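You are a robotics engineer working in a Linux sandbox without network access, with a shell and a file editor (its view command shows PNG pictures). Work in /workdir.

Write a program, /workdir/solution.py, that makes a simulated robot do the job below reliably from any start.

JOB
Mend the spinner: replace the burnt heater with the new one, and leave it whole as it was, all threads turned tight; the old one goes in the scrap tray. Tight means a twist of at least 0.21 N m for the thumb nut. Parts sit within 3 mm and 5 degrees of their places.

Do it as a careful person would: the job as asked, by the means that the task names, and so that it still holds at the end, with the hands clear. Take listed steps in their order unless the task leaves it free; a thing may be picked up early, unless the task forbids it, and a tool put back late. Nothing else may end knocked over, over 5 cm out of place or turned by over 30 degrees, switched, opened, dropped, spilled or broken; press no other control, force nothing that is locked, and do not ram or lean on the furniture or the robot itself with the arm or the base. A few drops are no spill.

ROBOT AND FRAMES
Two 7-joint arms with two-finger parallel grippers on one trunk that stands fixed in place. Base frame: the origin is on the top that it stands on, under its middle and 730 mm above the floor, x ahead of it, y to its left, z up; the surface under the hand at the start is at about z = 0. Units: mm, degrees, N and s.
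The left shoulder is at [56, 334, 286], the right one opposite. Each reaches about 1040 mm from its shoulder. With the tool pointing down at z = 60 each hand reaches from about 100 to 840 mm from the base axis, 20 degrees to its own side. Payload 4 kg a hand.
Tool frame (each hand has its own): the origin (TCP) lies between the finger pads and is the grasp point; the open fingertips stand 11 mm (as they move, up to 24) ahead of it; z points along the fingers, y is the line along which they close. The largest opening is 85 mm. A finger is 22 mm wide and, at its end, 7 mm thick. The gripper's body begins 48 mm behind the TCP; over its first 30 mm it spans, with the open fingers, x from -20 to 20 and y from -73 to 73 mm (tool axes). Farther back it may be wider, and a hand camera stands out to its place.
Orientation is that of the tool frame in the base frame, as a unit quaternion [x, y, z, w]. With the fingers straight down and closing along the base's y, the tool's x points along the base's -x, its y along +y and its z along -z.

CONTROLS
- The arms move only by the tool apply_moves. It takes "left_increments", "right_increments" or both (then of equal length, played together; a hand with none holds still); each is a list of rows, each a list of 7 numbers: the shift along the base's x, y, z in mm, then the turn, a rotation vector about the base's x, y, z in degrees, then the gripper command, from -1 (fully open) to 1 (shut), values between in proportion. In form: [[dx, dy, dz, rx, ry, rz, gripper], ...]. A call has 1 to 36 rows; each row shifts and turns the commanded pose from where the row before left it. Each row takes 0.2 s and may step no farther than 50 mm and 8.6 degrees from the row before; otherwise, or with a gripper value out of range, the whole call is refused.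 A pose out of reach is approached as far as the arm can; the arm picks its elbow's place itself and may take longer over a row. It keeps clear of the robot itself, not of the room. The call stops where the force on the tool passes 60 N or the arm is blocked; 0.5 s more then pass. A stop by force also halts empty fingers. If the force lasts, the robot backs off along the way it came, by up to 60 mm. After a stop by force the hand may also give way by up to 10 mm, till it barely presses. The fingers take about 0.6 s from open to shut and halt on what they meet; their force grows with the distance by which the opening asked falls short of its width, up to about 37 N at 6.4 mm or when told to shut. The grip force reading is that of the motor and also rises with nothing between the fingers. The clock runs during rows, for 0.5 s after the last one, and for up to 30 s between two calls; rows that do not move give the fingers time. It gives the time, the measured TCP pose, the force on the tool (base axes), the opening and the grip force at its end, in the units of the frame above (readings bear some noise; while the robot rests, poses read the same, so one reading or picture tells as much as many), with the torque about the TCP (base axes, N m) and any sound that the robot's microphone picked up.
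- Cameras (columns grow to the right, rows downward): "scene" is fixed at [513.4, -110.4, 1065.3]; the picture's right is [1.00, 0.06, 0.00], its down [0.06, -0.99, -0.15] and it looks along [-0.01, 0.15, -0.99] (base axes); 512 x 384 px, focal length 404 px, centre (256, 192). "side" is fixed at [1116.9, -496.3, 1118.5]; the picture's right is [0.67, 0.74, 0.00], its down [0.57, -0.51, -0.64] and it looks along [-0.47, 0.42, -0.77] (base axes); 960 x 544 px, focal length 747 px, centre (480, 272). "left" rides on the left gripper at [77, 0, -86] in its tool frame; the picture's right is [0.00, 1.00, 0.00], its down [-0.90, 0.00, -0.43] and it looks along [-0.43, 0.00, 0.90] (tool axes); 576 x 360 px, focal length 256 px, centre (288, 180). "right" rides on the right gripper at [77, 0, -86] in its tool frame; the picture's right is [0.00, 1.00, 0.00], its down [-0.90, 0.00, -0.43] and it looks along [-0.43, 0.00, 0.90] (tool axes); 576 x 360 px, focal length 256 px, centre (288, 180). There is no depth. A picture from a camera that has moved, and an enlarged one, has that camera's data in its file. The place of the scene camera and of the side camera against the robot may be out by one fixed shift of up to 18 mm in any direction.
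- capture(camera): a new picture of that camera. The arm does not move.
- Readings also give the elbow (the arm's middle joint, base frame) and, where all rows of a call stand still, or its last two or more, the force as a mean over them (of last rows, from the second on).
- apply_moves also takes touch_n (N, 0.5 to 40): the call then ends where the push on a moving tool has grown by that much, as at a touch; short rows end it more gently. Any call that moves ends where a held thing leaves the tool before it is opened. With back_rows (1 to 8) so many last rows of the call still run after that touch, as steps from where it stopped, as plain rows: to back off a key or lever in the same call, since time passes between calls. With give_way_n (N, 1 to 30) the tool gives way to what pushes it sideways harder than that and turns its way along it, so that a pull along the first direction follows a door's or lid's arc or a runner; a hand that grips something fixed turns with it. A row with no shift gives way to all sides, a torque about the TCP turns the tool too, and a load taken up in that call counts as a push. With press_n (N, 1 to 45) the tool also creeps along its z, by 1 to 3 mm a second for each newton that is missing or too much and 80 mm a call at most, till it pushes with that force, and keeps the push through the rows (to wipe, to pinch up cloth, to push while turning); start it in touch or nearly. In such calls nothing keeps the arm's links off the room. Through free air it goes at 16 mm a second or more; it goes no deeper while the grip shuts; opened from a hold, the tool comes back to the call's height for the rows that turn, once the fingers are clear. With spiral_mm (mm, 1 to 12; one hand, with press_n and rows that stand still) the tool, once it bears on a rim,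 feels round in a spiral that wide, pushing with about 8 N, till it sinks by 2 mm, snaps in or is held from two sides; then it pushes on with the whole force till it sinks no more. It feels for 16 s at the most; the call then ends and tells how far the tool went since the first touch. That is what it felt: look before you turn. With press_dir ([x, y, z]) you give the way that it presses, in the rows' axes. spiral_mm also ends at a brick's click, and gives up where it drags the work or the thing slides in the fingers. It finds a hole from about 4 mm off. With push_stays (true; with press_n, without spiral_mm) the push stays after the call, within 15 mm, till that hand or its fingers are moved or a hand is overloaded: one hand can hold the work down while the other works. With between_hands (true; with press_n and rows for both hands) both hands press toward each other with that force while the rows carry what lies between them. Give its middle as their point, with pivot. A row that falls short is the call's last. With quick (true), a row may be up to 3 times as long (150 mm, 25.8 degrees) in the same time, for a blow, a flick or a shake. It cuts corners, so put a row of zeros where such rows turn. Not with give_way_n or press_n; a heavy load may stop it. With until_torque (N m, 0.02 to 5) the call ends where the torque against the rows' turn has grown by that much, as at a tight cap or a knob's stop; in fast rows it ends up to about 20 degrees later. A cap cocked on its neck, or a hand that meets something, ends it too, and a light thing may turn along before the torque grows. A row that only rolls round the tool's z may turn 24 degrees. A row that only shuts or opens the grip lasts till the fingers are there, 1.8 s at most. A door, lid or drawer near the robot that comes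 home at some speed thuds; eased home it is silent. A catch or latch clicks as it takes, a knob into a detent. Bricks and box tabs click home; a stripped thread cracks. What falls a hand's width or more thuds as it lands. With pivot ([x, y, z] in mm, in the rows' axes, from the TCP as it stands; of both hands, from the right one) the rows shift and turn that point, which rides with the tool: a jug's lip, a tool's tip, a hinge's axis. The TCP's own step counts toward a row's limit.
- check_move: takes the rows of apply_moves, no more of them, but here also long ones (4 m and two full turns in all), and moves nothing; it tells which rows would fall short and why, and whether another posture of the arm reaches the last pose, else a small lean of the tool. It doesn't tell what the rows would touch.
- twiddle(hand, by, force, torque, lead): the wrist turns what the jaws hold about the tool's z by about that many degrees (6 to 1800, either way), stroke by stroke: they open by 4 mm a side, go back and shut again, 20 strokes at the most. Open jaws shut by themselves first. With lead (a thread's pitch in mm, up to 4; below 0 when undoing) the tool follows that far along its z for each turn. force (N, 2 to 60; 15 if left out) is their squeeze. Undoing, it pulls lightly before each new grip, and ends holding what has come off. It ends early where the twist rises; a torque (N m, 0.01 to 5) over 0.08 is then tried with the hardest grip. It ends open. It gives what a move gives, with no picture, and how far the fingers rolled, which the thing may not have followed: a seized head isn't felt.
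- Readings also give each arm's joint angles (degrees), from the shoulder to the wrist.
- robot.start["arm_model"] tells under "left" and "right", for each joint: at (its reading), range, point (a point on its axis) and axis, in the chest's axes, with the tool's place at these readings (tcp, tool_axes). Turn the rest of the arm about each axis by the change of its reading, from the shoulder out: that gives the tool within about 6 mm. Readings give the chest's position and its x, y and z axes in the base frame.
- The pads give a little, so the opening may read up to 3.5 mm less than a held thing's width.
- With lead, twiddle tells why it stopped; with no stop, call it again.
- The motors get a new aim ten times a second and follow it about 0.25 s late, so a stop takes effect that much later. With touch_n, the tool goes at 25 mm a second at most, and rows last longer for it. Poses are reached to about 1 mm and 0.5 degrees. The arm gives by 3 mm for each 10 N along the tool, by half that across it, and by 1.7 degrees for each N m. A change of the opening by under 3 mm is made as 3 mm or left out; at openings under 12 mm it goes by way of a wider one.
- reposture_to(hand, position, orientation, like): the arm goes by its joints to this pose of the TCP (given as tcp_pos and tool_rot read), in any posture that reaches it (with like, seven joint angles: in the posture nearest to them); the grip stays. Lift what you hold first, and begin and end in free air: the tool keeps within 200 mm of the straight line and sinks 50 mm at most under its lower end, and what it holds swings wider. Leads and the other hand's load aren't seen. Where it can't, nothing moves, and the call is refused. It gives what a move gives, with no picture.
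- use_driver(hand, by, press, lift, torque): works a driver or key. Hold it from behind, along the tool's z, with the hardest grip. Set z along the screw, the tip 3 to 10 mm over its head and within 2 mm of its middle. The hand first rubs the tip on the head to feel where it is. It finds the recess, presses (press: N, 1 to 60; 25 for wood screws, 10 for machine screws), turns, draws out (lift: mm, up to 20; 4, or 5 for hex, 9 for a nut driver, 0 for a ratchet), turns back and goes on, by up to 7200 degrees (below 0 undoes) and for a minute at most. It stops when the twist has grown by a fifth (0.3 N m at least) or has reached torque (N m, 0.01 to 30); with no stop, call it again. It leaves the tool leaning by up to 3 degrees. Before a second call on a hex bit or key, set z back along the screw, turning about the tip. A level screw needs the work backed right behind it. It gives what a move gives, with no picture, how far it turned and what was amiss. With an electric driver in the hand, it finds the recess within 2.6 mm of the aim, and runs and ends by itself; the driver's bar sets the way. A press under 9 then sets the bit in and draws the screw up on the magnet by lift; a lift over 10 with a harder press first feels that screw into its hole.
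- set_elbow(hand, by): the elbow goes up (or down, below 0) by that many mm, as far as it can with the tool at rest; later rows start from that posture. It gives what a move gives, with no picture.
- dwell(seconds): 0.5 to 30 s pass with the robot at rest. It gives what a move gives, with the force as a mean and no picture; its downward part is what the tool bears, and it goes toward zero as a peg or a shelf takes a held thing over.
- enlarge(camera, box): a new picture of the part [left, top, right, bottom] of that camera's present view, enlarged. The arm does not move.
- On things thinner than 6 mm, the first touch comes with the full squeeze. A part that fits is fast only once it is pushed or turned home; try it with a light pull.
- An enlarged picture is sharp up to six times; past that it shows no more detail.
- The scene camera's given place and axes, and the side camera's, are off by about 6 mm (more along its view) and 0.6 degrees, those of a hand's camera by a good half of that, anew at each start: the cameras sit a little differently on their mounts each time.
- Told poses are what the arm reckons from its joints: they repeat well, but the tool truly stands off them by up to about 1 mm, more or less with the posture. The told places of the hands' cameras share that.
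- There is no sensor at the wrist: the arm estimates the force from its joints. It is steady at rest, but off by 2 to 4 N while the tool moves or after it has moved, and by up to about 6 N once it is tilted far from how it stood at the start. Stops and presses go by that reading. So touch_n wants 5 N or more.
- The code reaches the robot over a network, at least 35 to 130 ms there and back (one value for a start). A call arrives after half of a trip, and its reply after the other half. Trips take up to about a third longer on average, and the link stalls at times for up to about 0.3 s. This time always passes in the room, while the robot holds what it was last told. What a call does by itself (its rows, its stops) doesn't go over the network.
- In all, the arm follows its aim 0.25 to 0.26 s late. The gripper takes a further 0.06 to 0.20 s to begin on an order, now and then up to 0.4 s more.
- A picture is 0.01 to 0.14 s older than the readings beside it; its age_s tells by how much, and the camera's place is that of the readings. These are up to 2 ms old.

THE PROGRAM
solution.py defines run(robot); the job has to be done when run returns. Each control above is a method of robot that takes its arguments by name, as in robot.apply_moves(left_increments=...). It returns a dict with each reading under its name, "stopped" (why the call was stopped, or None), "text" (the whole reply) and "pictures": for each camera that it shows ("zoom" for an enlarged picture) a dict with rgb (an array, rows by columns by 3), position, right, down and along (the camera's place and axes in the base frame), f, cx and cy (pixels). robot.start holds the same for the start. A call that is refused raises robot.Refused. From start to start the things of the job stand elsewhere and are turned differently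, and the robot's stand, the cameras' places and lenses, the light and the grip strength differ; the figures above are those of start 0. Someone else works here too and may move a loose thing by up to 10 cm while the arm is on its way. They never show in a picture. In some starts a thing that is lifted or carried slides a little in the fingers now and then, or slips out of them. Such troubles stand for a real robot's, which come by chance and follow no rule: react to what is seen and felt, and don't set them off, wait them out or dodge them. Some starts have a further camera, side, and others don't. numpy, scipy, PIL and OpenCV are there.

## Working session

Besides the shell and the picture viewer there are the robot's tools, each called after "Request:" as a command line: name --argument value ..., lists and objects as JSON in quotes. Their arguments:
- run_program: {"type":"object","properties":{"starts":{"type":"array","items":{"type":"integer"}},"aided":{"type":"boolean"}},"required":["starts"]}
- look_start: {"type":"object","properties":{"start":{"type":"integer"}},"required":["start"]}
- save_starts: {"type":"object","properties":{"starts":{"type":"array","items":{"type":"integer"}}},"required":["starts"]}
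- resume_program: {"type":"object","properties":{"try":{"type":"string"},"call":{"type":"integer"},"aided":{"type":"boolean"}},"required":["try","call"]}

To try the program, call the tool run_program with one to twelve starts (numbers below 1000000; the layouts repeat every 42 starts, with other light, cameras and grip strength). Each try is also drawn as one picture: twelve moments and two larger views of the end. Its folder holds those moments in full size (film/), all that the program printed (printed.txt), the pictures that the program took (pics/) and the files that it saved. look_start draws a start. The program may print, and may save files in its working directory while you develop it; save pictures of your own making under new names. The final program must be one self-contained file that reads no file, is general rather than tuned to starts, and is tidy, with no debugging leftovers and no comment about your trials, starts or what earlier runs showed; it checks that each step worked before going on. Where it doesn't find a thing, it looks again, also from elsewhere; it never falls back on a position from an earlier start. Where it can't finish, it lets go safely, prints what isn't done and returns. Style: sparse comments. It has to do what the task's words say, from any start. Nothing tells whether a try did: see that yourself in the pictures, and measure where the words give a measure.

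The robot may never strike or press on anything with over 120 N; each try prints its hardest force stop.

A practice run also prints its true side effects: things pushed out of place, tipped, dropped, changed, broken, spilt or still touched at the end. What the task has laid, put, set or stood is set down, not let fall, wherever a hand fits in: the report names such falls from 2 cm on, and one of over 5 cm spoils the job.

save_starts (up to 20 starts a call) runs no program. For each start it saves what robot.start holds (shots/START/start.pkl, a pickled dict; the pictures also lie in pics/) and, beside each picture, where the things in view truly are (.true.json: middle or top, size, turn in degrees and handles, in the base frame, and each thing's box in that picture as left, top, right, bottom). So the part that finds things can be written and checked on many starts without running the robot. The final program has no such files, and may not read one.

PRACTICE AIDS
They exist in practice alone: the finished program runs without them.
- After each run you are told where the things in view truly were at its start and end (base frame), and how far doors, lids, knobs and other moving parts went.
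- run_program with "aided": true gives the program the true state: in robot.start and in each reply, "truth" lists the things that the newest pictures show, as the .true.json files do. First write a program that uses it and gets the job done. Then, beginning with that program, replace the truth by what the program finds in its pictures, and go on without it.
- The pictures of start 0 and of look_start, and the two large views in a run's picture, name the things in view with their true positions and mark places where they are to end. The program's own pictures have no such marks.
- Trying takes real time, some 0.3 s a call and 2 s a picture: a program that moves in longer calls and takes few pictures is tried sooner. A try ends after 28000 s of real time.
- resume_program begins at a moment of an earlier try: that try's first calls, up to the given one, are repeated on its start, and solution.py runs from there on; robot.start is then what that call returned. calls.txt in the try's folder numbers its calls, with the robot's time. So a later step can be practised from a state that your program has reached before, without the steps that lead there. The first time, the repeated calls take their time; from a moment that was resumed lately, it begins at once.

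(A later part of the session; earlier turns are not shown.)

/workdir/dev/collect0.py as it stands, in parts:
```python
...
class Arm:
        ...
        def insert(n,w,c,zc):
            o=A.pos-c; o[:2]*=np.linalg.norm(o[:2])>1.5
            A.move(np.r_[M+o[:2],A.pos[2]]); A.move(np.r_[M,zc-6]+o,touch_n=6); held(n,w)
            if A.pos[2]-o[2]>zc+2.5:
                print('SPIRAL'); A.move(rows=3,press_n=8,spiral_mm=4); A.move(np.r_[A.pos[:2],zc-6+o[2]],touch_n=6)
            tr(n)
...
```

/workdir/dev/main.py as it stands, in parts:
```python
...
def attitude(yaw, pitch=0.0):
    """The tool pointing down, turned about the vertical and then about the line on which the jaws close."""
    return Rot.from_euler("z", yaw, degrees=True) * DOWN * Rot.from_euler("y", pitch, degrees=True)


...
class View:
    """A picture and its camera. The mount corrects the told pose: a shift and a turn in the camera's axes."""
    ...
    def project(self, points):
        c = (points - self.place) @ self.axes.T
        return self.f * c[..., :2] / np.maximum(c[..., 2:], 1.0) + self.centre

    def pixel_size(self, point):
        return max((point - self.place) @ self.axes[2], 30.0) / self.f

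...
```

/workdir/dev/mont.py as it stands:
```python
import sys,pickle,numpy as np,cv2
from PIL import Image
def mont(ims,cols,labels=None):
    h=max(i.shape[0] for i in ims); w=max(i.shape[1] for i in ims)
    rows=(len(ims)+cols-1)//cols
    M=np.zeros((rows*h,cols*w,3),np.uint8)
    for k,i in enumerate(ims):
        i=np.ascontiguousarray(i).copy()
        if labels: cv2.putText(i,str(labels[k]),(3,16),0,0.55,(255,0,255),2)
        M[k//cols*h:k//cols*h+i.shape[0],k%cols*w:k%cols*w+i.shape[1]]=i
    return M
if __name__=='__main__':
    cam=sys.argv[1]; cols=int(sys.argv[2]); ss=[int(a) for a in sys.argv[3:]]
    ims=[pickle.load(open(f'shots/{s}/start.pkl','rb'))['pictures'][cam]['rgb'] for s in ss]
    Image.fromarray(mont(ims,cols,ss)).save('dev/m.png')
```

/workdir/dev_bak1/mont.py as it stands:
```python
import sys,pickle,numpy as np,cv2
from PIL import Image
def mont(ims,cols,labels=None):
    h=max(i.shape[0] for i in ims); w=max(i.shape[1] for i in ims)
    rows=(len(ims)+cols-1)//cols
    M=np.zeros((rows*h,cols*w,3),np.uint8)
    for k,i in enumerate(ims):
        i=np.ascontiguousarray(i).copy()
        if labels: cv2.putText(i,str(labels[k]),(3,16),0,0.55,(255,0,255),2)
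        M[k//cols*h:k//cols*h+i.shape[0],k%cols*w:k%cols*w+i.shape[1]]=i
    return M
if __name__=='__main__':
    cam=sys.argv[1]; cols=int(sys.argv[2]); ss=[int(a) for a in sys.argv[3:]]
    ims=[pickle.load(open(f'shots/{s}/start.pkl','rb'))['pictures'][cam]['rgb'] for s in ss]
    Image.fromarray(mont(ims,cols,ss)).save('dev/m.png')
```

```bash
cd /workdir && cat dev/p3_job.py
```

```text
class Job:
    def __init__(self, robot):
        self.robot, self.arm = robot, Arm(robot, "right")
        self.mount, self.shift = np.zeros(6), np.zeros(3)
        self.machine = self.scrap = self.spares = None
        self.held = self.in_hand = None
        self.threaded = True
        heater = [(28.0, 0.0), (23.6, -0.8), (23.5, -25.5)]
        self.nut = Part("thumb nut", 17.0, 27.5, [(13.15, 0.0), (3.3, 0.0)], BRASS, 122.0, 9.0)
        self.lid = Part("lid", 26.0, 34.0, [(16.0, 0.0), (3.57, 0.0), (29.0, -17.0)], LID_RED, 105.0, 9.0)
        self.old = Part("burnt heater", 26.0, 55.5, heater, SOOT, 84.0, 0.0)
        self.new = Part("new heater", 26.0, 55.5, heater, STEEL, 84.0, 0.0)
        self.parts = [self.nut, self.lid, self.old, self.new]

    # Looking

    def snap(self, point=None, span=0.0):
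        """A picture from the hand: the whole view, or enlarged to span mm around a point."""
        self.arm.settle()
        if point is None:
            return View(self.robot.capture(camera="right")["pictures"]["right"], self.mount, self.shift)
        c = CAMERA_AXES @ (self.arm.rot.inv().apply(point - self.arm.pos) - CAMERA) - self.mount[:3]
        half = np.clip(128 * span / c[2], 30, 180) * np.array([1.6, 1.0])
        middle = np.clip([288, 180] + 256 * c[:2] / c[2], half, [576, 360] - half)
        box = [int(v) for v in (*(middle - half), *(middle + half))]
        return View(self.robot.enlarge(camera="right", box=box)["pictures"]["zoom"], self.mount, self.shift)

    def room_views(self):
        names = [name for name in ("scene", "side") if name in self.robot.start["pictures"]]
        return [View(self.robot.capture(camera=name)["pictures"][name]) for name in names]

    def sweep(self):
        """Pictures of the whole bench: from the fixed cameras, then from the hand at several places."""
        yield from self.room_views()
        for angle, distance in ((35, 430), (70, 480), (100, 480), (0, 380), (-30, 330)):
            spot = at_height(self.arm.shoulder + distance * heading(angle), 400)
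            self.go(spot, self.arm.facing(spot), clear=400)
            yield self.snap()
        yield from self.room_views()

    def find_machine(self):
        def guesses():
            views = [View(picture) for picture in self.robot.start["pictures"].values()]
            yield max((match_rings(view, BOWL, TABLE_MIDDLE, 550) for view in views), key=lambda found: found[1])
            for view in self.sweep():
                yield match_rings(view, BOWL, TABLE_MIDDLE, 550)

        for place, score in guesses():
            if score > 0.4 and 150 < apart(place, self.arm.shoulder) < 720:
                spot = at_height(place, 400)
                try:
                    self.arm.stand_over(spot)
                except self.robot.Refused:
                    self.go(spot, self.arm.facing(spot), clear=400)
                place, score, _ = match_pose(self.snap(), BOWL, place, 160, (-12, 0, 12))
                if score > 0.5:
                    self.machine = at_height(place, 0)
                    return
        raise Trouble("the floss maker was not found")

    def calibrate_camera(self):
        """Views the spindle from several sides and heights, which tells how the camera really sits."""
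        for attempt in range(3):
            sights, shifts = [], []
            for z, wrist, aside in ((380, 0, 0), (330, 110, 60), (280, -110, 60), (170, -110, 0), (170, 110, 0), (170, 0, 0)):
                yaw = self.arm.facing(self.machine, wrist + 25 * attempt)
                self.go(at_height(self.machine + aside * heading(self.arm.bearing(self.machine)), z), yaw)
                view = self.snap()
                shifts.append(view.tool_pos + self.shift - self.arm.read("tcp_pos"))
                place, _, _ = match_pose(view, BOWL, self.machine, 130, (-12, 0, 12))
                place, seen = fit_in_depth(view, BOWL, at_height(place, 0), 30, range(-20, 21, 4))
                if seen < 0.4:
                    continue
                if apart(place, self.machine) > 30:
                    self.machine, sights = at_height(place, 0), []
                sights.append((view, BOWL, place))
                if not aside and z < 200:
                    view = self.snap(place + 105 * UP, 90)
                    top, seen = fit_in_depth(view, STACK, place, 12, (-3, 0, 3))
                    if seen > 0.5:
                        sights.append((view, STACK, top))
            if len(sights) >= 7:
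                shift = np.mean(shifts, axis=0)
                mount, spindle, worst = calibrate(sights, shift)
                if worst < 2.0:
                    self.mount, self.shift, self.machine = mount, shift, spindle
                    return [view for view, rings, _ in sights if rings is BOWL]
        raise Trouble("the spinner could not be seen clearly")

    def search_tray(self, colour, views):
        best = max((find_tray(view, colour, TABLE_MIDDLE, 600) for view in views), key=lambda found: found[1])
        if best[1] < 0.7:
            for view in self.sweep():
                best = max(best, find_tray(view, colour, TABLE_MIDDLE, 600), key=lambda found: found[1])
                if best[1] > 0.7:
                    break
        if best[1] < 0.4:
            raise Trouble("a tray was not found")
        return best[0]

    def survey(self):
        left = Arm(self.robot, "left")
        left.move(at_height(left.pos, 420))
        self.arm.move(at_height(self.arm.pos, 420))
        left.move(np.array([290.0, 490.0, 420.0]))
        self.arm.jaws(85)
        self.find_machine()
        views = self.calibrate_camera() + self.room_views()
        for part in (self.nut, self.lid, self.old):
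            part.place = at_height(self.machine, part.seat)
        self.scrap, self.spares = self.search_tray(TRAY_RED, views), self.search_tray(TRAY_GREEN, views)
        self.new.place = self.spares + self.new.height * UP

    def see_machine(self):
        """Measures the machine's place anew from over it; what lies in the bowl goes along with it."""
        for z, wrist in ((CLEAR, None), (CLEAR, None), (260, 0), (CLEAR, 40), (360, -40), (CLEAR, 0), (CLEAR, -40)):
            if wrist is not None or apart(self.arm.pos, self.machine) > 30 or self.arm.pos[2] < z - 10:
                yaw = self.arm.yaw if wrist is None else self.arm.facing(self.machine, wrist)
                self.go(at_height(self.machine, z), yaw, self.arm.pitch)
            view = self.snap()
            place, score = match_rings(view, BOWL, self.machine, 130)
            place, _, seen = fit_rings(view, BOWL, place, windows=(3, 1.5, 0.7))
            if score > 0.3 and seen > 0.3:
                moved = place - self.machine
                for part in self.parts:
                    if part.place is not None and apart(part.place, self.machine) < BOWL[0][0]:
                        part.place = part.place + moved
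                self.machine = place
                if z == CLEAR and apart(self.arm.pos, place) < 30:
                    return
        raise Trouble("the floss maker was lost from view")

    def see_scrap(self):
        for attempt in range(5):
            if attempt == 2:
                self.scrap = self.search_tray(TRAY_RED, self.room_views())
            spot = at_height(self.scrap - 55 * heading(self.arm.bearing(self.scrap)), 190 + 30 * (attempt % 3))
            self.go(spot, self.arm.facing(spot), self.arm.pitch if self.held else self.arm.pitch_for(spot))
            view = self.snap()
            place, score = find_tray(view, TRAY_RED, self.scrap, 230)
            if score > 0.25:
                self.scrap = place
            if score > 0.75:
                return view
        raise Trouble("the scrap tray was lost from view")

    def resting_heights(self, part, point):
        """The heights that the part's top can have when it stands at that point."""
        distance = apart(point, self.machine)
        if distance < 8:
            return [part.seat] + [part.seat + THREAD_LENGTH] * (part is self.nut)
        if distance < BOWL[0][0]:
            return [BOWL_FLOOR + part.height]
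        return [TRAY_FLOOR + part.height, part.height]

    def sight(self, part, guess, turn, aside):
        """One close look at the part, from over it or from that far aside: the view, the place and the tilt."""
        yaw, pitch = self.approach(part, guess)
        spot, side = guess - attitude(yaw, pitch).apply(52 * UP), heading(yaw + 90)
        if aside:
            inward = 1 if side @ (self.machine - guess) > 0 else -1
            spot = at_height(spot + aside * inward * side, max(spot[2] + 20, CLEAR))
        self.go(spot, yaw, pitch)
        view = self.snap(guess - 5 * UP, 2 * part.radius + 56)
        best, merit = None, 0.16
        for heights, turns in (([0], [turn]), (range(-12, 37, 6), [LEVEL]), (range(-8, 33, 8), TILTS)):
            place, score, lean = match_pose(view, part.rings, guess, 24, heights, turns, part.colour)
            place, lean, seen = fit_rings(view, part.rings, place, lean, 5, (2.5, 1.5, 0.8, 0.5))
            if score * seen > merit and seen > 0.4:
                best, merit = (view, place, lean), score * seen
            if merit > 0.28:
                break
        return best

    def measure(self, part, guess):
        """The part's place and tilt from two close looks, or None."""
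        sights, turn = [], LEVEL
        for aside in (100, 0, -100):
            sight = self.sight(part, guess, turn, aside) if len(sights) < 2 and (sights or aside >= 0) else None
            if sight:
                sights.append(sight)
                _, guess, turn = sight
        if len(sights) < 2:
            return None
        place = triangulate(sights)
        heights = self.resting_heights(part, place)
        if max(np.linalg.norm(place - seen) for _, seen, _ in sights) > 12 or place[2] < min(heights) - 5:
            return None
        z = min(heights, key=lambda h: abs(h - place[2]))
        if abs(z - place[2]) < 2.2 and min(tilt_of(turn) for _, _, turn in sights) < 5:
            view = min((view for view, _, _ in sights), key=lambda view: np.linalg.norm(view.place - place))
            return fit_rings(view, part.rings, at_height(place, z), windows=(1.5, 0.8, 0.5))[:2]
        return place, turn

    def candidates(self, part, view, around, reach):
        found = []
        for z in {BOWL_FLOOR + part.height, TRAY_FLOOR + part.height, part.seat}:
            place, score = match_rings(view, part.rings, at_height(around, z), reach, colour=part.colour)
            if score > 0.25 and min(abs(h - z) for h in self.resting_heights(part, place)) < 1:
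                found.append((score, place))
        return [place for _, place in sorted(found, key=lambda f: -f[0])]

    def locate(self, part):
        """Finds the part: where it was last, else in wider and wider views."""
        def guesses():
            yield part.place
            before = part.place
            self.see_machine()
            if apart(before, part.place) > 5:
                yield part.place
            for z, wrist, reach in ((230, 0, 150), (330, 90, 250), (330, -90, 250)):
                spot = at_height(part.place, z)
                pitch = self.arm.pitch_for(spot)
                self.go(spot, self.arm.facing(spot, 0 if pitch else wrist), pitch)
                yield from self.candidates(part, self.snap(), part.place, reach)
            for view in self.sweep():
                yield from self.candidates(part, view, at_height(self.arm.pos, 0), 400)

        self.arm.jaws(85)
        for guess in guesses():
            found = self.measure(part, guess)
            if found:
                part.place = found[0]
                return found[1]
        raise Trouble(f"the {part.name} was not found")

    def see_in_hand(self):
        """Measures how the held part sits in the fingers: its place in the tool's frame and the pitch that levels it."""
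        part, (offset, pitch) = self.held, self.in_hand
        view = self.snap(self.arm.pos + self.arm.rot.apply(offset + 5 * UP), 2 * part.radius + 40)
        guess = view.tool_pos + view.tool_rot.apply(offset)
        best = None
        for extra in (0, 12, -12, 25, -25):
            turn = view.tool_rot * attitude(0, pitch + extra).inv()
            place, _ = match_rings(view, part.rings, guess, 14, turn)
            fit = fit_rings(view, part.rings, place, turn, free=5, windows=(2.5, 1.5, 0.8, 0.5))
            if abs(view.tool_rot.inv().apply(fit[0] - view.tool_pos)[1]) < 2 and (not best or fit[2] > best[2]):
                best = fit
            if best and best[2] > 0.65:
                break
        if not best or best[2] < 0.4:
            return False
        place, turn, _ = best
        axis = (view.tool_rot.inv() * turn).apply(UP)
        level = np.degrees(np.arctan2(axis[0], -axis[2]))
        self.in_hand = view.tool_rot.inv().apply(place - view.tool_pos), pitch if abs(level - pitch) < 3 else level
        return True

    # Moving

    def step(self, *where, **how):
        """One move, after which a held part must still be in the fingers."""
        done = self.arm.move(*where, **how)
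        if self.held and abs(self.arm.read("gripper_width") - self.held.width) > 4:
            part, self.held = self.held, None
            part.place = at_height(self.arm.pos, self.resting_heights(part, self.arm.pos)[0])
            raise Slipped(f"the {part.name} slipped out of the fingers")
        return done

    def go(self, pos, yaw, pitch=0.0, clear=CLEAR):
        """Goes over what stands on the bench to that pose."""
        arm = self.arm
        if apart(pos, arm.pos) > 12 or abs(yaw - arm.yaw) + abs(pitch - arm.pitch) > 10:
            if arm.pos[2] < clear - 2:
                self.step(at_height(arm.pos, clear))
            self.step(at_height(pos, max(pos[2], clear)), yaw, pitch)
            if pos[2] >= clear:
                return
        guard = {"step": 10, "touch_n": 12} if pos[2] < min(arm.pos[2] - 15, CLEAR) else {}
        self.step(pos, yaw, pitch, **guard)

    def approach(self, part, place, pitch=0):
        """The yaw and pitch at which the hand stays clearest of the bowl, the other parts and the robot's post."""
        pitch = pitch or self.arm.pitch_for(place + part.grasp * UP, at_height(place, CLEAR))
        if pitch or apart(place, self.machine) < 8:
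            return self.arm.facing(place), pitch
        half = part.width / 2 + 9
        shape = np.array([[x, s * y, z] for s in (-1, 1) for x, y, z in (
            (11, half + 7, 22), (-11, half + 7, 22), (11, half + 16, -8), (-11, half + 16, -8),
            (20, 73, -45), (-20, 73, -45), (60, 30, -65), (105, 30, -65))])
        things = [(self.machine, BOWL[0][0] - 3, BOWL[1][0], BOWL[1][1]), (self.machine, 0, 29, self.lid.seat),
                  (self.machine, 0, 3, SPINDLE_TOP), (np.zeros(3), 0, 75, 1000)]
        things += [(p.place, 0, p.radius, p.place[2]) for p in self.parts if p is not part]

        def cost(wrist):
            points = place + part.grasp * UP + attitude(self.arm.facing(place, wrist)).apply(shape)
            total = abs(wrist) / 30
            for middle, inner, outer, top in things:
                r = np.linalg.norm(points[:, :2] - middle[:2], axis=1)
                gap = np.max([inner - r, r - outer, points[:, 2] - top], axis=0)
                total += (np.maximum(15 - gap, 0) ** 2).sum()
            return total

        return self.arm.facing(place, min(range(-135, 136, 15), key=cost)), 0

    def hold(self, part, place):
        """Shuts the fingers and checks that the part, whose top is at that place, is between them."""
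        if abs(self.arm.jaws(0) - part.width) > 3:
            self.arm.jaws(85)
            return False
        offset = self.arm.rot.inv().apply(place - self.arm.read("tcp_pos")) * [1, 0, 1]
        self.held, self.in_hand = part, (offset, self.arm.pitch)
        return True

    def release(self):
        part, self.held = self.held, None
        part.place = self.arm.read("tcp_pos") + self.arm.rot.apply(self.in_hand[0])
        self.arm.jaws(part.width + 16)
        self.step(self.arm.pos + 45 * UP, step=15)

    def pick(self, part, pitch=0):
        for attempt in range(5):
            self.locate(part)
            yaw, pitch = self.approach(part, part.place, pitch)
            axis = attitude(yaw, pitch).apply(UP)
            grasp = part.place + (part.grasp - 14) * UP - 14 * axis
            self.arm.jaws(part.width + 18)
            self.go(grasp + 40 * UP, yaw, pitch)
            if self.step(grasp, step=5, touch_n=8) and self.hold(part, part.place):
                if self.step(grasp + 45 * UP, step=5, touch_n=14):
                    return
                self.step(grasp, step=5, touch_n=6)
                self.release()
            self.step(at_height(self.arm.pos, max(self.arm.pos[2], grasp[2] + 50)))
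        raise Trouble(f"the {part.name} could not be picked up")

    def pose_for(self, top, yaw):
        """The TCP, yaw and pitch that hold the part level with the middle of its top there."""
        offset, pitch = self.in_hand
        return top - attitude(yaw, pitch).apply(offset), yaw, pitch

    def lower(self, top):
        """Lowers the held part till it touches; tells how far above that place it stands."""
        self.step(*self.pose_for(top - 8 * UP, self.arm.yaw), step=5, touch_n=6)
        return self.height_over(top)

    def height_over(self, top):
        return (self.arm.read("tcp_pos") + self.arm.rot.apply(self.in_hand[0]) - top)[2]

    def set_down(self, floor, yaw):
        """Stands the held part on that point."""
        top = floor + self.held.height * UP
        self.go(*self.pose_for(top + 25 * UP, yaw))
        self.see_in_hand()
        self.step(*self.pose_for(top + 12 * UP, yaw), step=5, touch_n=6)
        if self.lower(top) < -6:
            self.lower(top - 8 * UP)
        if self.height_over(top) > 10:
            self.step(self.arm.pos + 40 * UP)
            return False
        self.release()
        return True

    def parking(self, part):
        """A free spot on the bowl's floor, on the side away from the shoulder, and the yaw for it."""
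        angle, distance = (48, 76) if part is self.nut else (-32, 70)
        for turn in (0, 40, -40, 80, -80):
            wrist = angle + turn
            spot = at_height(self.machine + distance * heading(self.arm.bearing(self.machine) + wrist), BOWL_FLOOR)
            if all(apart(p.place, spot) > p.radius + part.radius + 18 for p in self.parts if p is not part):
                break
        return spot, self.arm.facing(self.machine, wrist)

    def fit_on(self, top):
        """Slides the held part down the spindle till its top is at that height."""
        part = self.held
        for attempt in range(4):
            yaw = self.arm.facing(self.machine)
            self.go(at_height(self.machine, CLEAR), yaw, self.in_hand[1])
            self.see_machine()
            if not self.see_in_hand():
                return False
            self.step(*self.pose_for(at_height(self.machine, SPINDLE_TOP + 5 + part.height), yaw), step=10)
            if part is self.new:
                self.step(*self.pose_for(at_height(self.machine, top + 14), yaw), step=5, touch_n=6)
            seat = at_height(self.machine, top)
            gap = self.lower(seat)
            if gap > 2 and attempt:
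                self.step(press_n=8, spiral_mm=4, press_dir=[0, 0, -1])
                self.step(self.arm.pos - (self.height_over(seat) + 8) * UP, step=5, touch_n=6)
                gap = self.height_over(seat)
            if abs(gap) < 2:
                self.release()
                return True
            self.step(at_height(self.arm.pos, CLEAR), step=5, touch_n=14)
        return False

    # The steps of the job

    def retry(self, action, *args):
        for _ in range(6):
            try:
                if action(*args):
                    return
            except Slipped as slip:
                print(slip)
                self.robot.dwell(seconds=2)
        raise Trouble("it did not work after several tries")

    def grip_nut(self, top, wrist):
        """Shuts the fingers on the nut on the spindle, at the start of a stroke; if it is not there, looks again."""
        arm, grasp = self.arm, at_height(self.machine, top + self.nut.grasp)
        yaw = arm.facing(self.machine, wrist)
        arm.jaws(self.nut.width + 14)
        if np.linalg.norm(arm.pos - grasp) > 6:
            self.go(grasp + 32 * UP, yaw)
            there = arm.move(grasp, step=5, touch_n=8)
        else:
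            there = arm.move(grasp, yaw, 0)
        if there and abs(arm.jaws(0) - self.nut.width) < 2:
            return True
        arm.jaws(85)
        arm.move(at_height(arm.pos, CLEAR))
        self.see_machine()
        return False

    def unscrew(self):
        arm, nut, risen = self.arm, self.nut, 0.0
        self.see_machine()
        for _ in range(16):
            if not self.grip_nut(nut.seat + min(risen, THREAD_LENGTH), -STROKE / 2):
                continue
            rise = PITCH * STROKE / 360
            risen += rise
            pull = 2.0 if risen > THREAD_LENGTH + 2 * rise else 0.0
            arm.move(arm.pos + (rise + pull) * UP, arm.yaw + STROKE)
            if risen > THREAD_LENGTH:
                back, nut.place = arm.pos, at_height(self.machine, nut.seat + THREAD_LENGTH)
                lifted = arm.move(back + 12 * UP, step=2, touch_n=9)
                if lifted or arm.read("gripper_width") < nut.width - 4:
                    self.threaded = False
                    self.hold(nut, nut.place + 12 * UP)
                    return
                arm.move(back - pull * UP, touch_n=12)
        raise Trouble("the thumb nut did not come off")

    def park(self, part):
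        if not self.held:
            self.pick(part)
        self.see_machine()
        return self.set_down(*self.parking(part))

    def is_scrapped(self):
        view = self.see_scrap()
        place, score = match_rings(view, self.old.rings, self.scrap + self.old.height * UP, 60, colour=SOOT)
        if score > 0.35:
            self.old.place = place
        else:
            self.locate(self.old)
        return apart(self.old.place, self.scrap) < 32

    def scrap_old(self):
        if not self.held:
            self.pick(self.old, self.arm.pitch_for(at_height(self.scrap, CLEAR), at_height(self.machine, self.old.seat)))
        self.see_scrap()
        return self.set_down(self.scrap, self.arm.facing(self.scrap)) and self.is_scrapped()

    def is_seated(self, part, top):
        part.place = at_height(self.machine, top)
        turn = self.locate(part)
        return apart(part.place, self.machine) < 2.5 and abs(part.place[2] - top) < 1 and tilt_of(turn) < 4

    def assemble(self, part):
        top = part.seat + THREAD_LENGTH * (part is self.nut)
        if not self.held:
            self.pick(part, self.arm.pitch_for(at_height(self.machine, top + part.grasp)))
        if self.fit_on(top):
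            return self.is_seated(part, top)
        self.set_down(*self.parking(part))
        return False

    def is_tight(self):
        """Turns on in small steps. Only a tight nut both resists and makes the fingers ride up on its corners."""
        arm = self.arm
        base, least, twist, rode = arm.read("moment")[2], np.inf, 0.0, 0.0
        for _ in range(14):
            arm.move(yaw=arm.yaw - 4, turn=2)
            least = min(least, arm.read("gripper_width"))
            rode = max(rode, arm.read("gripper_width") - least)
            twist = max(twist, arm.read("moment")[2] - base)
            if twist > 0.27 and rode > 0.5:
                return True
        return False

    def tighten(self):
        arm, nut, sunk = self.arm, self.nut, 0.0
        for _ in range(20):
            if not self.grip_nut(nut.seat + max(THREAD_LENGTH - sunk, 0), STROKE / 2):
                continue
            if sunk > THREAD_LENGTH and self.is_tight():
                return True
            start, yaw = arm.yaw, arm.facing(self.machine, -STROKE / 2)
            drop = np.clip(THREAD_LENGTH - sunk, 0, PITCH * (start - yaw) / 360)
            limit = {"until_torque": 0.35} if sunk + drop > THREAD_LENGTH - 0.3 else {}
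            if not arm.move(arm.pos - (drop + 0.5 * (sunk == 0)) * UP, yaw, **limit):
                sunk = max(sunk, THREAD_LENGTH)
            sunk += max(PITCH * (start - arm.yaw) / 360, 0.01)
        return False

    def fasten(self):
        if self.threaded:
            self.unscrew()
        if not self.assemble(self.nut):
            return False
        self.threaded = True
        tight = self.tighten()
        self.arm.jaws(self.nut.width + 16)
        self.arm.move(self.arm.pos + 40 * UP)
        return tight and self.is_seated(self.nut, self.nut.seat)

    def withdraw(self):
        """Sets down what is still held and takes the hand clear."""
        try:
            if self.held:
                self.set_down(*self.parking(self.held))
        except Slipped as slip:
            print(slip)
        if self.held:
            self.step(self.arm.pos - self.arm.pos[2] * UP, step=5, touch_n=6)
            self.release()
        self.arm.jaws(85)
        self.arm.move(at_height(self.arm.pos, max(self.arm.pos[2], 300)))


def run(robot):
    job = Job(robot)
    steps = [
        ("find the machine and the trays", job.survey),
        ("undo the thumb nut", job.unscrew),
        ("put the thumb nut aside", lambda: job.retry(job.park, job.nut)),
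        ("take the lid off", lambda: job.retry(job.park, job.lid)),
        ("put the burnt heater in the scrap tray", lambda: job.retry(job.scrap_old)),
        ("fit the new heater", lambda: job.retry(job.assemble, job.new)),
        ("put the lid on", lambda: job.retry(job.assemble, job.lid)),
        ("screw the thumb nut tight", lambda: job.retry(job.fasten)),
        ("check the scrap tray", lambda: job.is_scrapped() or job.retry(job.scrap_old)),
    ]
    for number, (_, action) in enumerate(steps):
        try:
            action()
        except (Trouble, robot.Refused) as trouble:
            print(f"Stopped: {trouble}. Not done: {'; '.join(name for name, _ in steps[number:])}.")
            break
    else:
        print("The spinner is mended.")
    job.withdraw()
```

```bash
cd /workdir && cat dev/mp.py dev/ov.py dev/t6.py dev/ed.py dev/lg.sh; ls runs | tail -30; python3 dev/mp.py 4 runs/016_start37/p02[2-9]*.pkl
```

```text
import sys,pickle,glob,os
sys.path.insert(0,'dev')
from mont import mont
import numpy as np, cv2
cols=int(sys.argv[1]); fs=sys.argv[2:]
ims=[cv2.resize(np.array(pickle.load(open(f,'rb'))['pic']['rgb']),(576,360)) for f in fs]
cv2.imwrite("dev/m.png",mont(ims,cols,[f.split('runs/')[-1] for f in fs])[...,::-1])
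import sys,pickle
sys.path.insert(0,'dev')
from main import *
from mont import mont
fs=sys.argv[2:]; ims=[]
for f in fs:
    d=pickle.load(open(f,'rb')); im=np.array(d['pic']['rgb']); h,w=im.shape[:2]
    c=im[int(h*.2):int(h*.85),int(w*.3):int(w*.7)]
    ims.append(cv2.resize(c,(420,427),interpolation=cv2.INTER_CUBIC))
cv2.imwrite("dev/m.png",mont(ims,int(sys.argv[1]),[f.split('runs/')[-1][:22] for f in fs])[...,::-1])
import sys,pickle,glob
sys.path.insert(0,'dev')
from main import *
np.set_printoptions(precision=1,suppress=True,linewidth=200)
data=[]
for f in sorted(glob.glob('runs/01[45]_start*/p*_see_in_hand.pkl')+glob.glob('runs/01[45]_start*/p*_measure.pkl')):
    d=pickle.load(open(f,'rb'))
    t=[x for x in d['truth'] if x['name']=='thumb nut']
    if not t: continue
    c=np.array(t[0]['centre'])+[0,0,8.3]
    v=View(d['pic'],d['mount'],d['shift'])
    if np.linalg.norm(v.project(c[None])[0]-np.array(v.rgb.shape[1::-1])/2)>40 or v.pixel_size(c)>0.2: continue
    data.append((f,v,c,d['held']))
print(len(data))
for rings in ([(13.15,0),(3.3,0)],[(13.15,0),(3.3,0),(13.6,-16.4)],[(13.15,0),(3.3,0),(13.75,-16.4)],[(13.3,-0.2),(3.3,0),(13.75,-16.4)],[(13.3,-0.2),(3.3,0)],[(13.4,-0.3),(3.3,0)]):
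    E=[];S=[]
    for f,v,c,h in data:
        p,s=match_rings(v,rings,c+[1,-1,0],14)
        p5,turn,seen=fit_rings(v,rings,p,free=5,windows=(2.5,1.5,.8,.5))
        p3,_,_=fit_rings(v,rings,p5,free=3,windows=(1,.5))
        E.append([p5[2]-c[2],tilt_of(turn),p3[2]-c[2],s,seen,h is not None])
    E=np.array(E)
    for h in (0,1):
        e=E[E[:,5]==h]; print(rings,h,len(e),'mean',np.round(e.mean(0),2)[:5].tolist(),'sd',np.round(e.std(0),2)[:3].tolist(),'min',np.round(e.min(0),2)[:5].tolist(),'max',np.round(e.max(0),1)[:3].tolist())
def sub(path, old, new):
    s=open(path).read(); assert s.count(old)==1,(path,old,s.count(old)); open(path,'w').write(s.replace(old,new))
def between(path, a, b, new):
    s=open(path).read(); i=s.index(a); j=s.index(b,i); open(path,'w').write(s[:i]+new+s[j:])
P='dev/p1_vision.py'; A='dev/p2_arm.py'; J='dev/p3_job.py'; H='dev/hooks.py'
sed -E 's/ J \[[^]]*\]//; s/"right joints allow[^"]*",? ?//; s/ \[\]$//; s/the force on the tool changed by as much as was asked.*/TOUCH/; s/ +/ /g' $1/log.txt | grep -v -E '^ ?\[ ?-?[01]\., ' | cut -c1-${2:-190}
012_start38
012_start4
012_start8
013_start0
013_start1
014_start2
015_start11
015_start13
015_start18
015_start20
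015_start22
015_start27
015_start31
015_start37
015_start38
015_start4
015_start5
015_start8
016_start10
016_start12
016_start14
016_start15
016_start16
016_start18
016_start3
016_start37
016_start38
016_start6
016_start7
016_start9
```

View /workdir/dev/m.png

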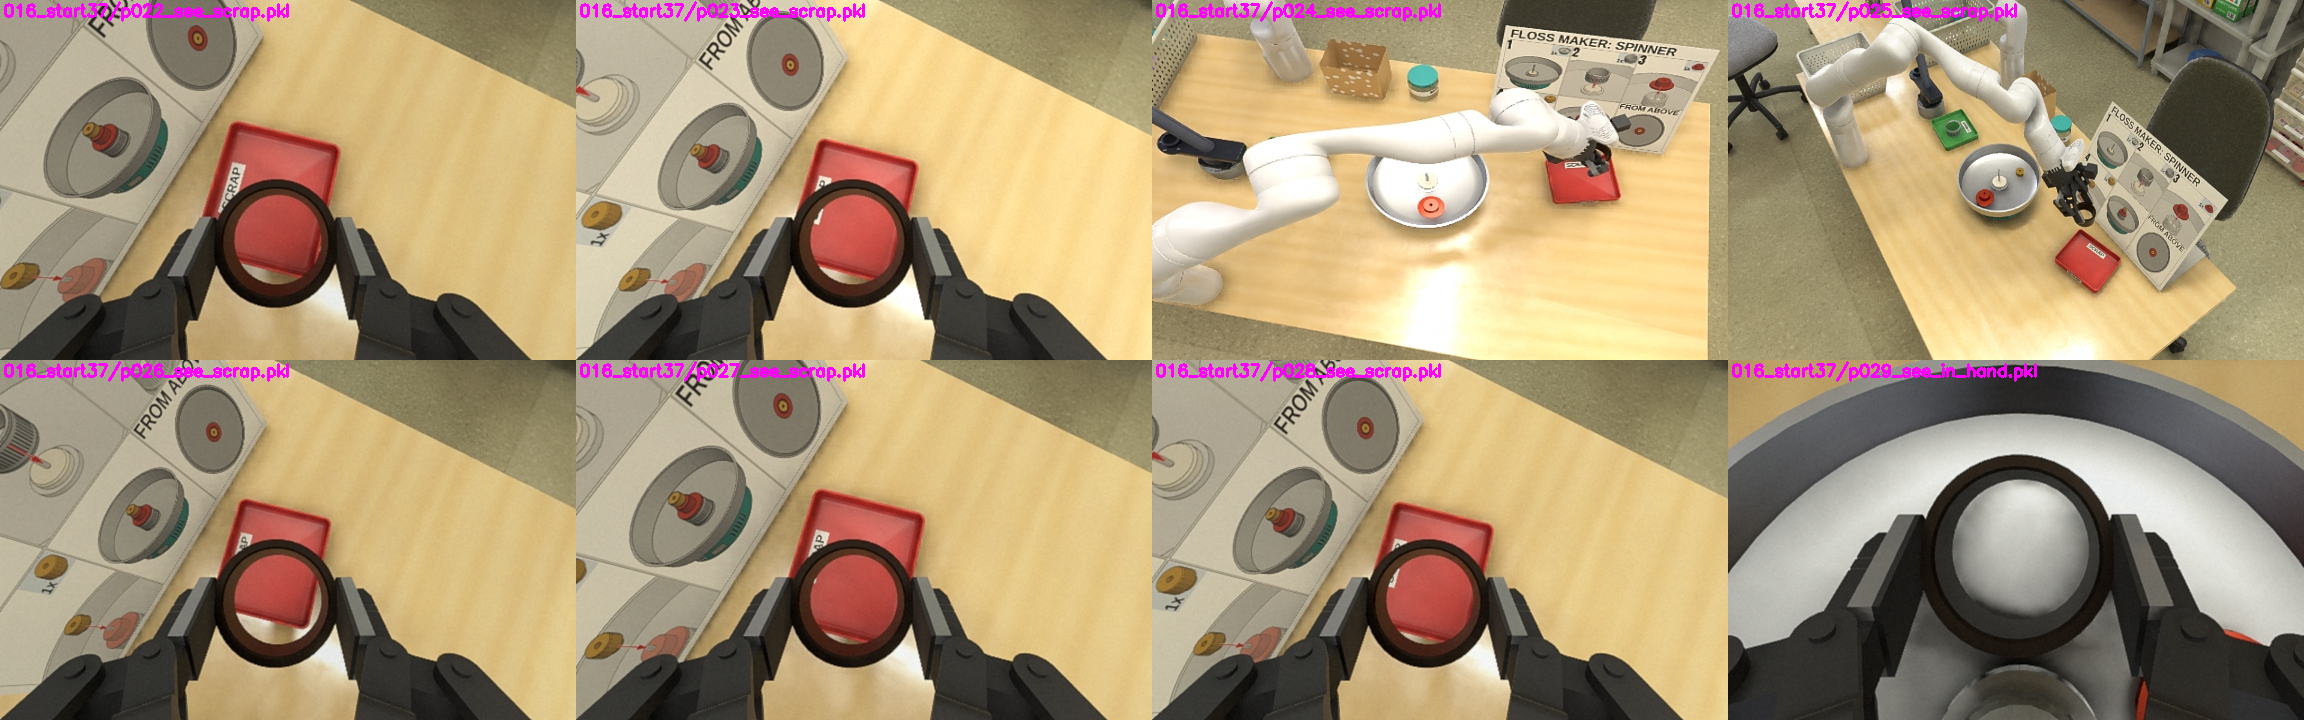

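```bash
cd /workdir && python3 dev/mp.py 4 runs/016_start10/p0{24,26,28,35}_see_in_hand.pkl runs/016_start14/p0{28,30,34,35}_see_in_hand.pkl; ls runs/*/p*_see_in_hand.pkl | wc -l; cat dev/t7.py
```

```text
151
import sys,pickle,glob
sys.path.insert(0,'dev')
import main
from main import *
np.set_printoptions(precision=1,suppress=True,linewidth=200)
def load(name,h):
    data=[]
    for f in sorted(glob.glob('runs/01[45]_start*/p*_see_in_hand.pkl')+glob.glob('runs/01[45]_start*/p*_measure.pkl')):
        d=pickle.load(open(f,'rb'))
        t=[x for x in d['truth'] if x['name']==name]
        if not t: continue
        c=np.array(t[0]['centre'])+[0,0,h]
        v=View(d['pic'],d['mount'],d['shift'])
        if np.linalg.norm(v.project(c[None])[0]-np.array(v.rgb.shape[1::-1])/2)>70 or np.linalg.norm(c-v.place)>175: continue
        if name!='spinner lid' and any(x['name']=='spinner lid' and np.linalg.norm(np.array(x['centre'])-c)<15 for x in d['truth']): continue
        if name=='spinner lid' and any(x['name']=='thumb nut' and np.linalg.norm(np.array(x['centre'])-c)<45 for x in d['truth']): continue
        data.append((f,v,c,d['held']))
    return data
old=main.find_edges
def masked(view,rings,place,turn,window):
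    p,a,w=old(view,rings,place,turn,window)
    P=ring_points(rings,place,turn); ax=turn.apply(UP)
    rad=P-place; rad-=np.outer(rad@ax,ax); rad/=np.linalg.norm(rad,axis=1,keepdims=True)
    to=view.place-P; to/=np.linalg.norm(to,axis=1,keepdims=True)
    face=(rad*to).sum(1)
    side=np.repeat([0 if h>-20 else (1 if r>26 else -1) for r,h in rings],72)
    return p,a,w*((side==0)|(side*face>0.15))
H=[(28.0,0.0),(23.6,-0.8),(23.5,-25.5)]
for name,h,opts in (('spinner lid',13,[([(16.0,0.0),(3.57,0.0),(29.0,-17.0)],0)]),('new heater',13,[(H,0),(H,1),(H+[(28,-25.5)],1),(H[:2],0)]),('burnt heater',13,[(H,0),(H,1),(H+[(28,-25.5)],1),(H[:2],0)])):
  data=load(name,h)
  for rings,m in opts:
    main.find_edges=masked if m else old
    E=[]
    for f,v,c,hd in data:
        p,s=match_rings(v,rings[:3],c+[1,-1,0],14)
        p5,turn,seen=fit_rings(v,rings,p,free=5,windows=(2.5,1.5,.8,.5))
        p3,_,_=fit_rings(v,rings,p5,free=3,windows=(1,.5))
        E.append([p5[2]-c[2],tilt_of(turn),p3[2]-c[2],s,seen,hd is not None])
    E=np.array(E); print(name,len(rings),m)
    for hd in (0,1):
        e=E[E[:,5]==hd]; print('  ',hd,len(e),'mean',np.round(e.mean(0),2)[:5].tolist(),'sd',np.round(e.std(0),2)[:3].tolist(),'min',np.round(e.min(0),2)[:5].tolist(),'max',np.round(e.max(0),1)[:3].tolist())
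```

View /workdir/dev/m.png

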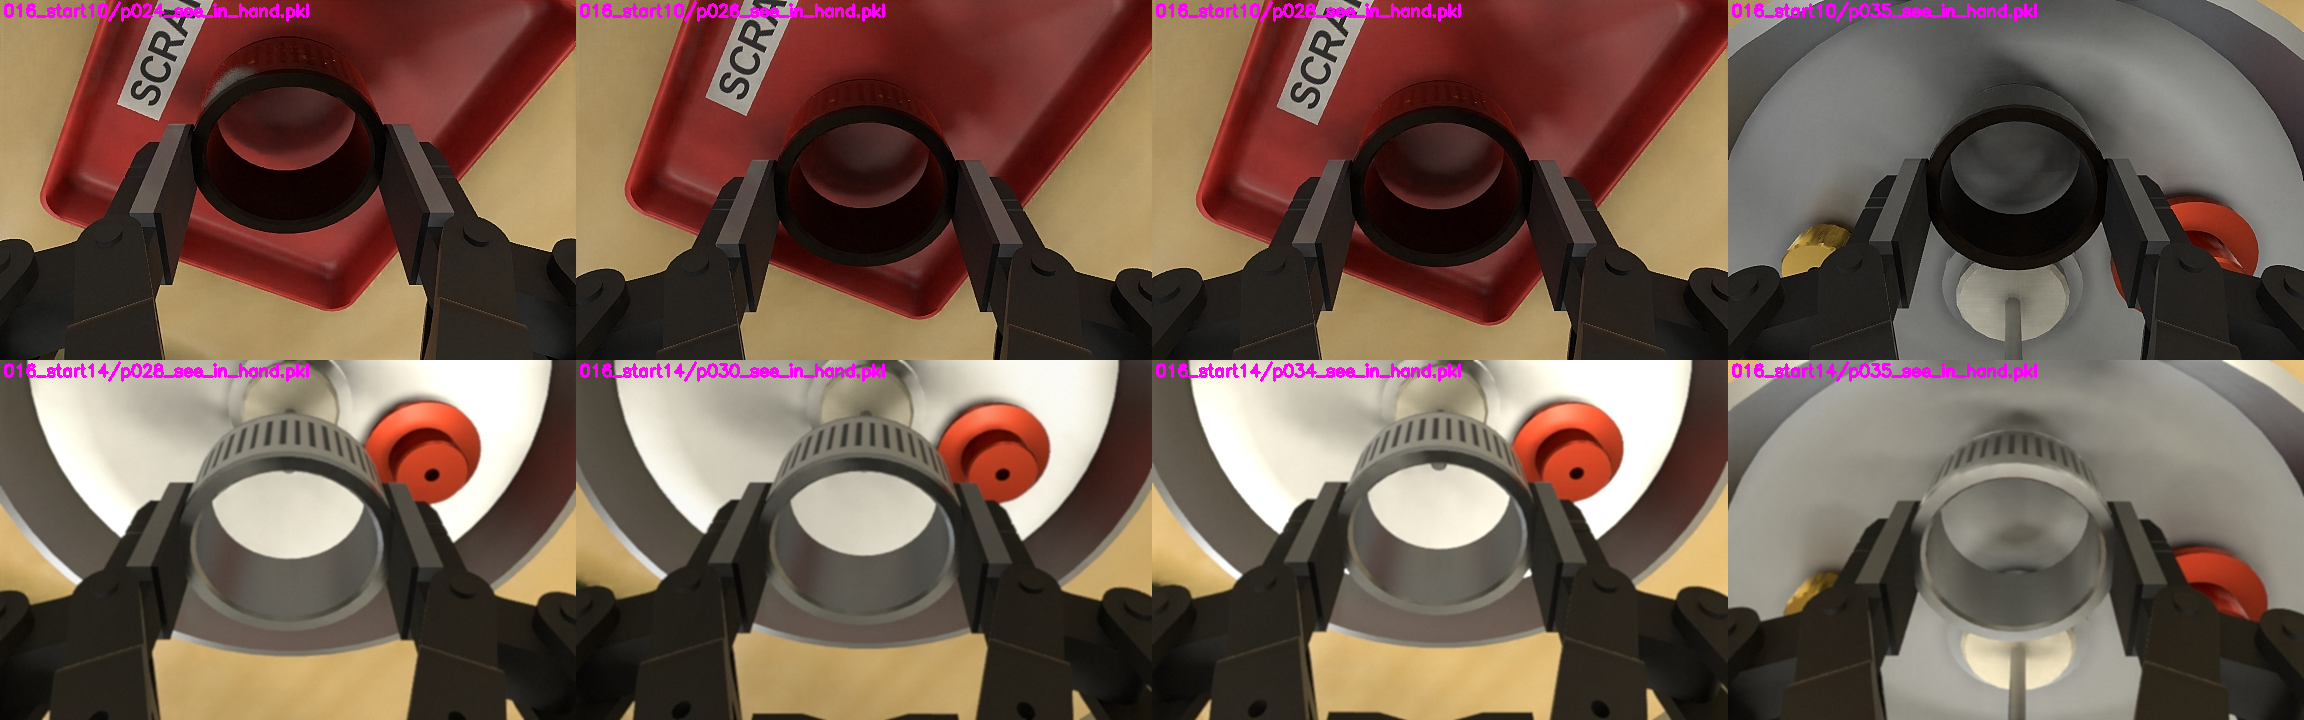

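```bash
cd /workdir && cat > dev/t10.py <<'EOF'
import sys,pickle,glob
sys.path.insert(0,'dev')
from main import *
np.set_printoptions(precision=1,suppress=True,linewidth=200)
N={'thumb nut':('thumb nut',8.3),'lid':('spinner lid',13),'burnt heater':('burnt heater',13),'new heater':('new heater',13)}
def load(pat='runs/01[4-9]_start*/p*_see_in_hand.pkl'):
    out=[]; last=None
    for f in sorted(glob.glob(pat)+glob.glob('runs/0[2-9]?_start*/p*_see_in_hand.pkl')):
        d=pickle.load(open(f,'rb'))
        if not d['truth']: continue
        t=[x for x in d['truth'] if x['name']==N[d['held']][0]]
        if not t: continue
        v=View(d['pic'],d['mount'],d['shift'])
        c=np.array(t[0]['centre'])+[0,0,N[d['held']][1]]
        true=v.tool_rot.inv().apply(c-v.tool_pos)
        if d['in_hand'][0][1]==0 or last is None or last[0]!=(f.split('/')[1],d['held']): last=((f.split('/')[1],d['held']),d['in_hand'])
        out.append(dict(f=f,v=v,true=true,held=d['held'],first=last[1],prior=d['in_hand'],tilt=t[0].get('tilt')))
    return out
if __name__=='__main__':
    D=load(); print(len(D))
    for d in D:
        e=attitude(0,d['first'][1]).apply(d['true']-d['first'][0])
        if np.abs(e).max()>1.3 or (d['tilt'] or 0)>2: print(d['f'][5:22],d['held'][:6],'pitch %.0f'%d['first'][1],'first',d['first'][0],'slide(level)',e,'tilt',d['tilt'])
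EOF
python3 dev/t10.py
```

```text
151
015_start11/p038_ lid pitch 0 first [-0.1 -0.   9.3] slide(level) [ 0.2  0.  -1.6] tilt 1
015_start22/p034_ thumb  pitch 0 first [-0.1 -0.   8.9] slide(level) [ 2.9  0.3 -5.7] tilt 0
015_start38/p036_ thumb  pitch 0 first [-0.  -0.   9.2] slide(level) [-0.4 -0.8  0.5] tilt 3
016_start10/p015_ thumb  pitch 0 first [ 0.4 -0.   9.9] slide(level) [-0.3 -0.4 -2.9] tilt 0
016_start10/p024_ burnt  pitch 0 first [ 0.4  0.  -0.5] slide(level) [ -0.3  -0.5 -14.4] tilt 1
016_start10/p026_ burnt  pitch 0 first [ 0.4  0.  -0.5] slide(level) [ -0.1  -0.8 -13.7] tilt 2
016_start10/p028_ burnt  pitch 0 first [ 0.4  0.  -0.5] slide(level) [ -0.3  -0.3 -13.7] tilt 1
016_start10/p030_ burnt  pitch 0 first [ 0.4  0.  -0.5] slide(level) [ -0.1  -0.9 -14.1] tilt 2
016_start10/p032_ burnt  pitch 0 first [ 0.4  0.  -0.5] slide(level) [  0.1  -0.4 -13.5] tilt 0
016_start10/p034_ burnt  pitch 0 first [ 0.4  0.  -0.5] slide(level) [  0.4  -0.8 -13.5] tilt 1
016_start10/p035_ burnt  pitch 0 first [ 0.4  0.  -0.5] slide(level) [ -0.3  -0.7 -13.2] tilt 0
016_start14/p034_ new he pitch 0 first [0.  0.  0.3] slide(level) [-0.8 -0.1 -3.6] tilt 0
016_start14/p035_ new he pitch 0 first [0.  0.  0.3] slide(level) [-1.1 -0.  -2.9] tilt 1
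016_start18/p015_ thumb  pitch 0 first [-0.  0.  9.] slide(level) [-1.3 -0.3  0.4] tilt 0
016_start37/p029_ burnt  pitch 36 first [8.4 0.  3. ] slide(level) [  0.6  -0.3 -10.9] tilt 1
016_start6/p019_s lid pitch 0 first [ 0.2 -0.   9.3] slide(level) [ 2.2  0.2 -0.3] tilt 0
016_start6/p023_s burnt  pitch 28 first [6.4 0.  1.7] slide(level) [ 0.5 -1.7 -0.2] tilt 0
```

```bash
cd /workdir && cat > dev/t11.py <<'EOF'
import sys; sys.path.insert(0,'dev')
from t10 import *
from mont import mont
D=[d for d in load() if d['held']=='new heater']
ims=[]
for d in D[::4][:6]:
    v=d['v']; c=v.tool_pos+v.tool_rot.apply(d['true']); uv=v.project(c[None])[0].astype(int)
    print(d['f'],v.rgb.shape,v.pixel_size(c))
    r=int(42/v.pixel_size(c))
    im=np.pad(v.rgb,((r,r),(r,r),(0,0)))[uv[1]:uv[1]+2*r-r//5,uv[0]+r//8:uv[0]+2*r-r//8]
    ims.append(cv2.resize(im,(640,658),interpolation=cv2.INTER_CUBIC))
cv2.imwrite('dev/m.png',mont(ims,3,['']*6)[...,::-1])
EOF
python3 dev/t11.py
```

```text
runs/014_start2/p023_see_in_hand.pkl (360, 576, 3) 0.25780314061167087
runs/015_start22/p024_see_in_hand.pkl (360, 576, 3) 0.25689654562910846
runs/015_start4/p023_see_in_hand.pkl (360, 576, 3) 0.2553929157289575
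runs/016_start14/p028_see_in_hand.pkl (360, 576, 3) 0.25639803572118003
runs/016_start14/p035_see_in_hand.pkl (360, 576, 3) 0.2657075923736078
runs/016_start18/p028_see_in_hand.pkl (360, 576, 3) 0.25708485588909374
```

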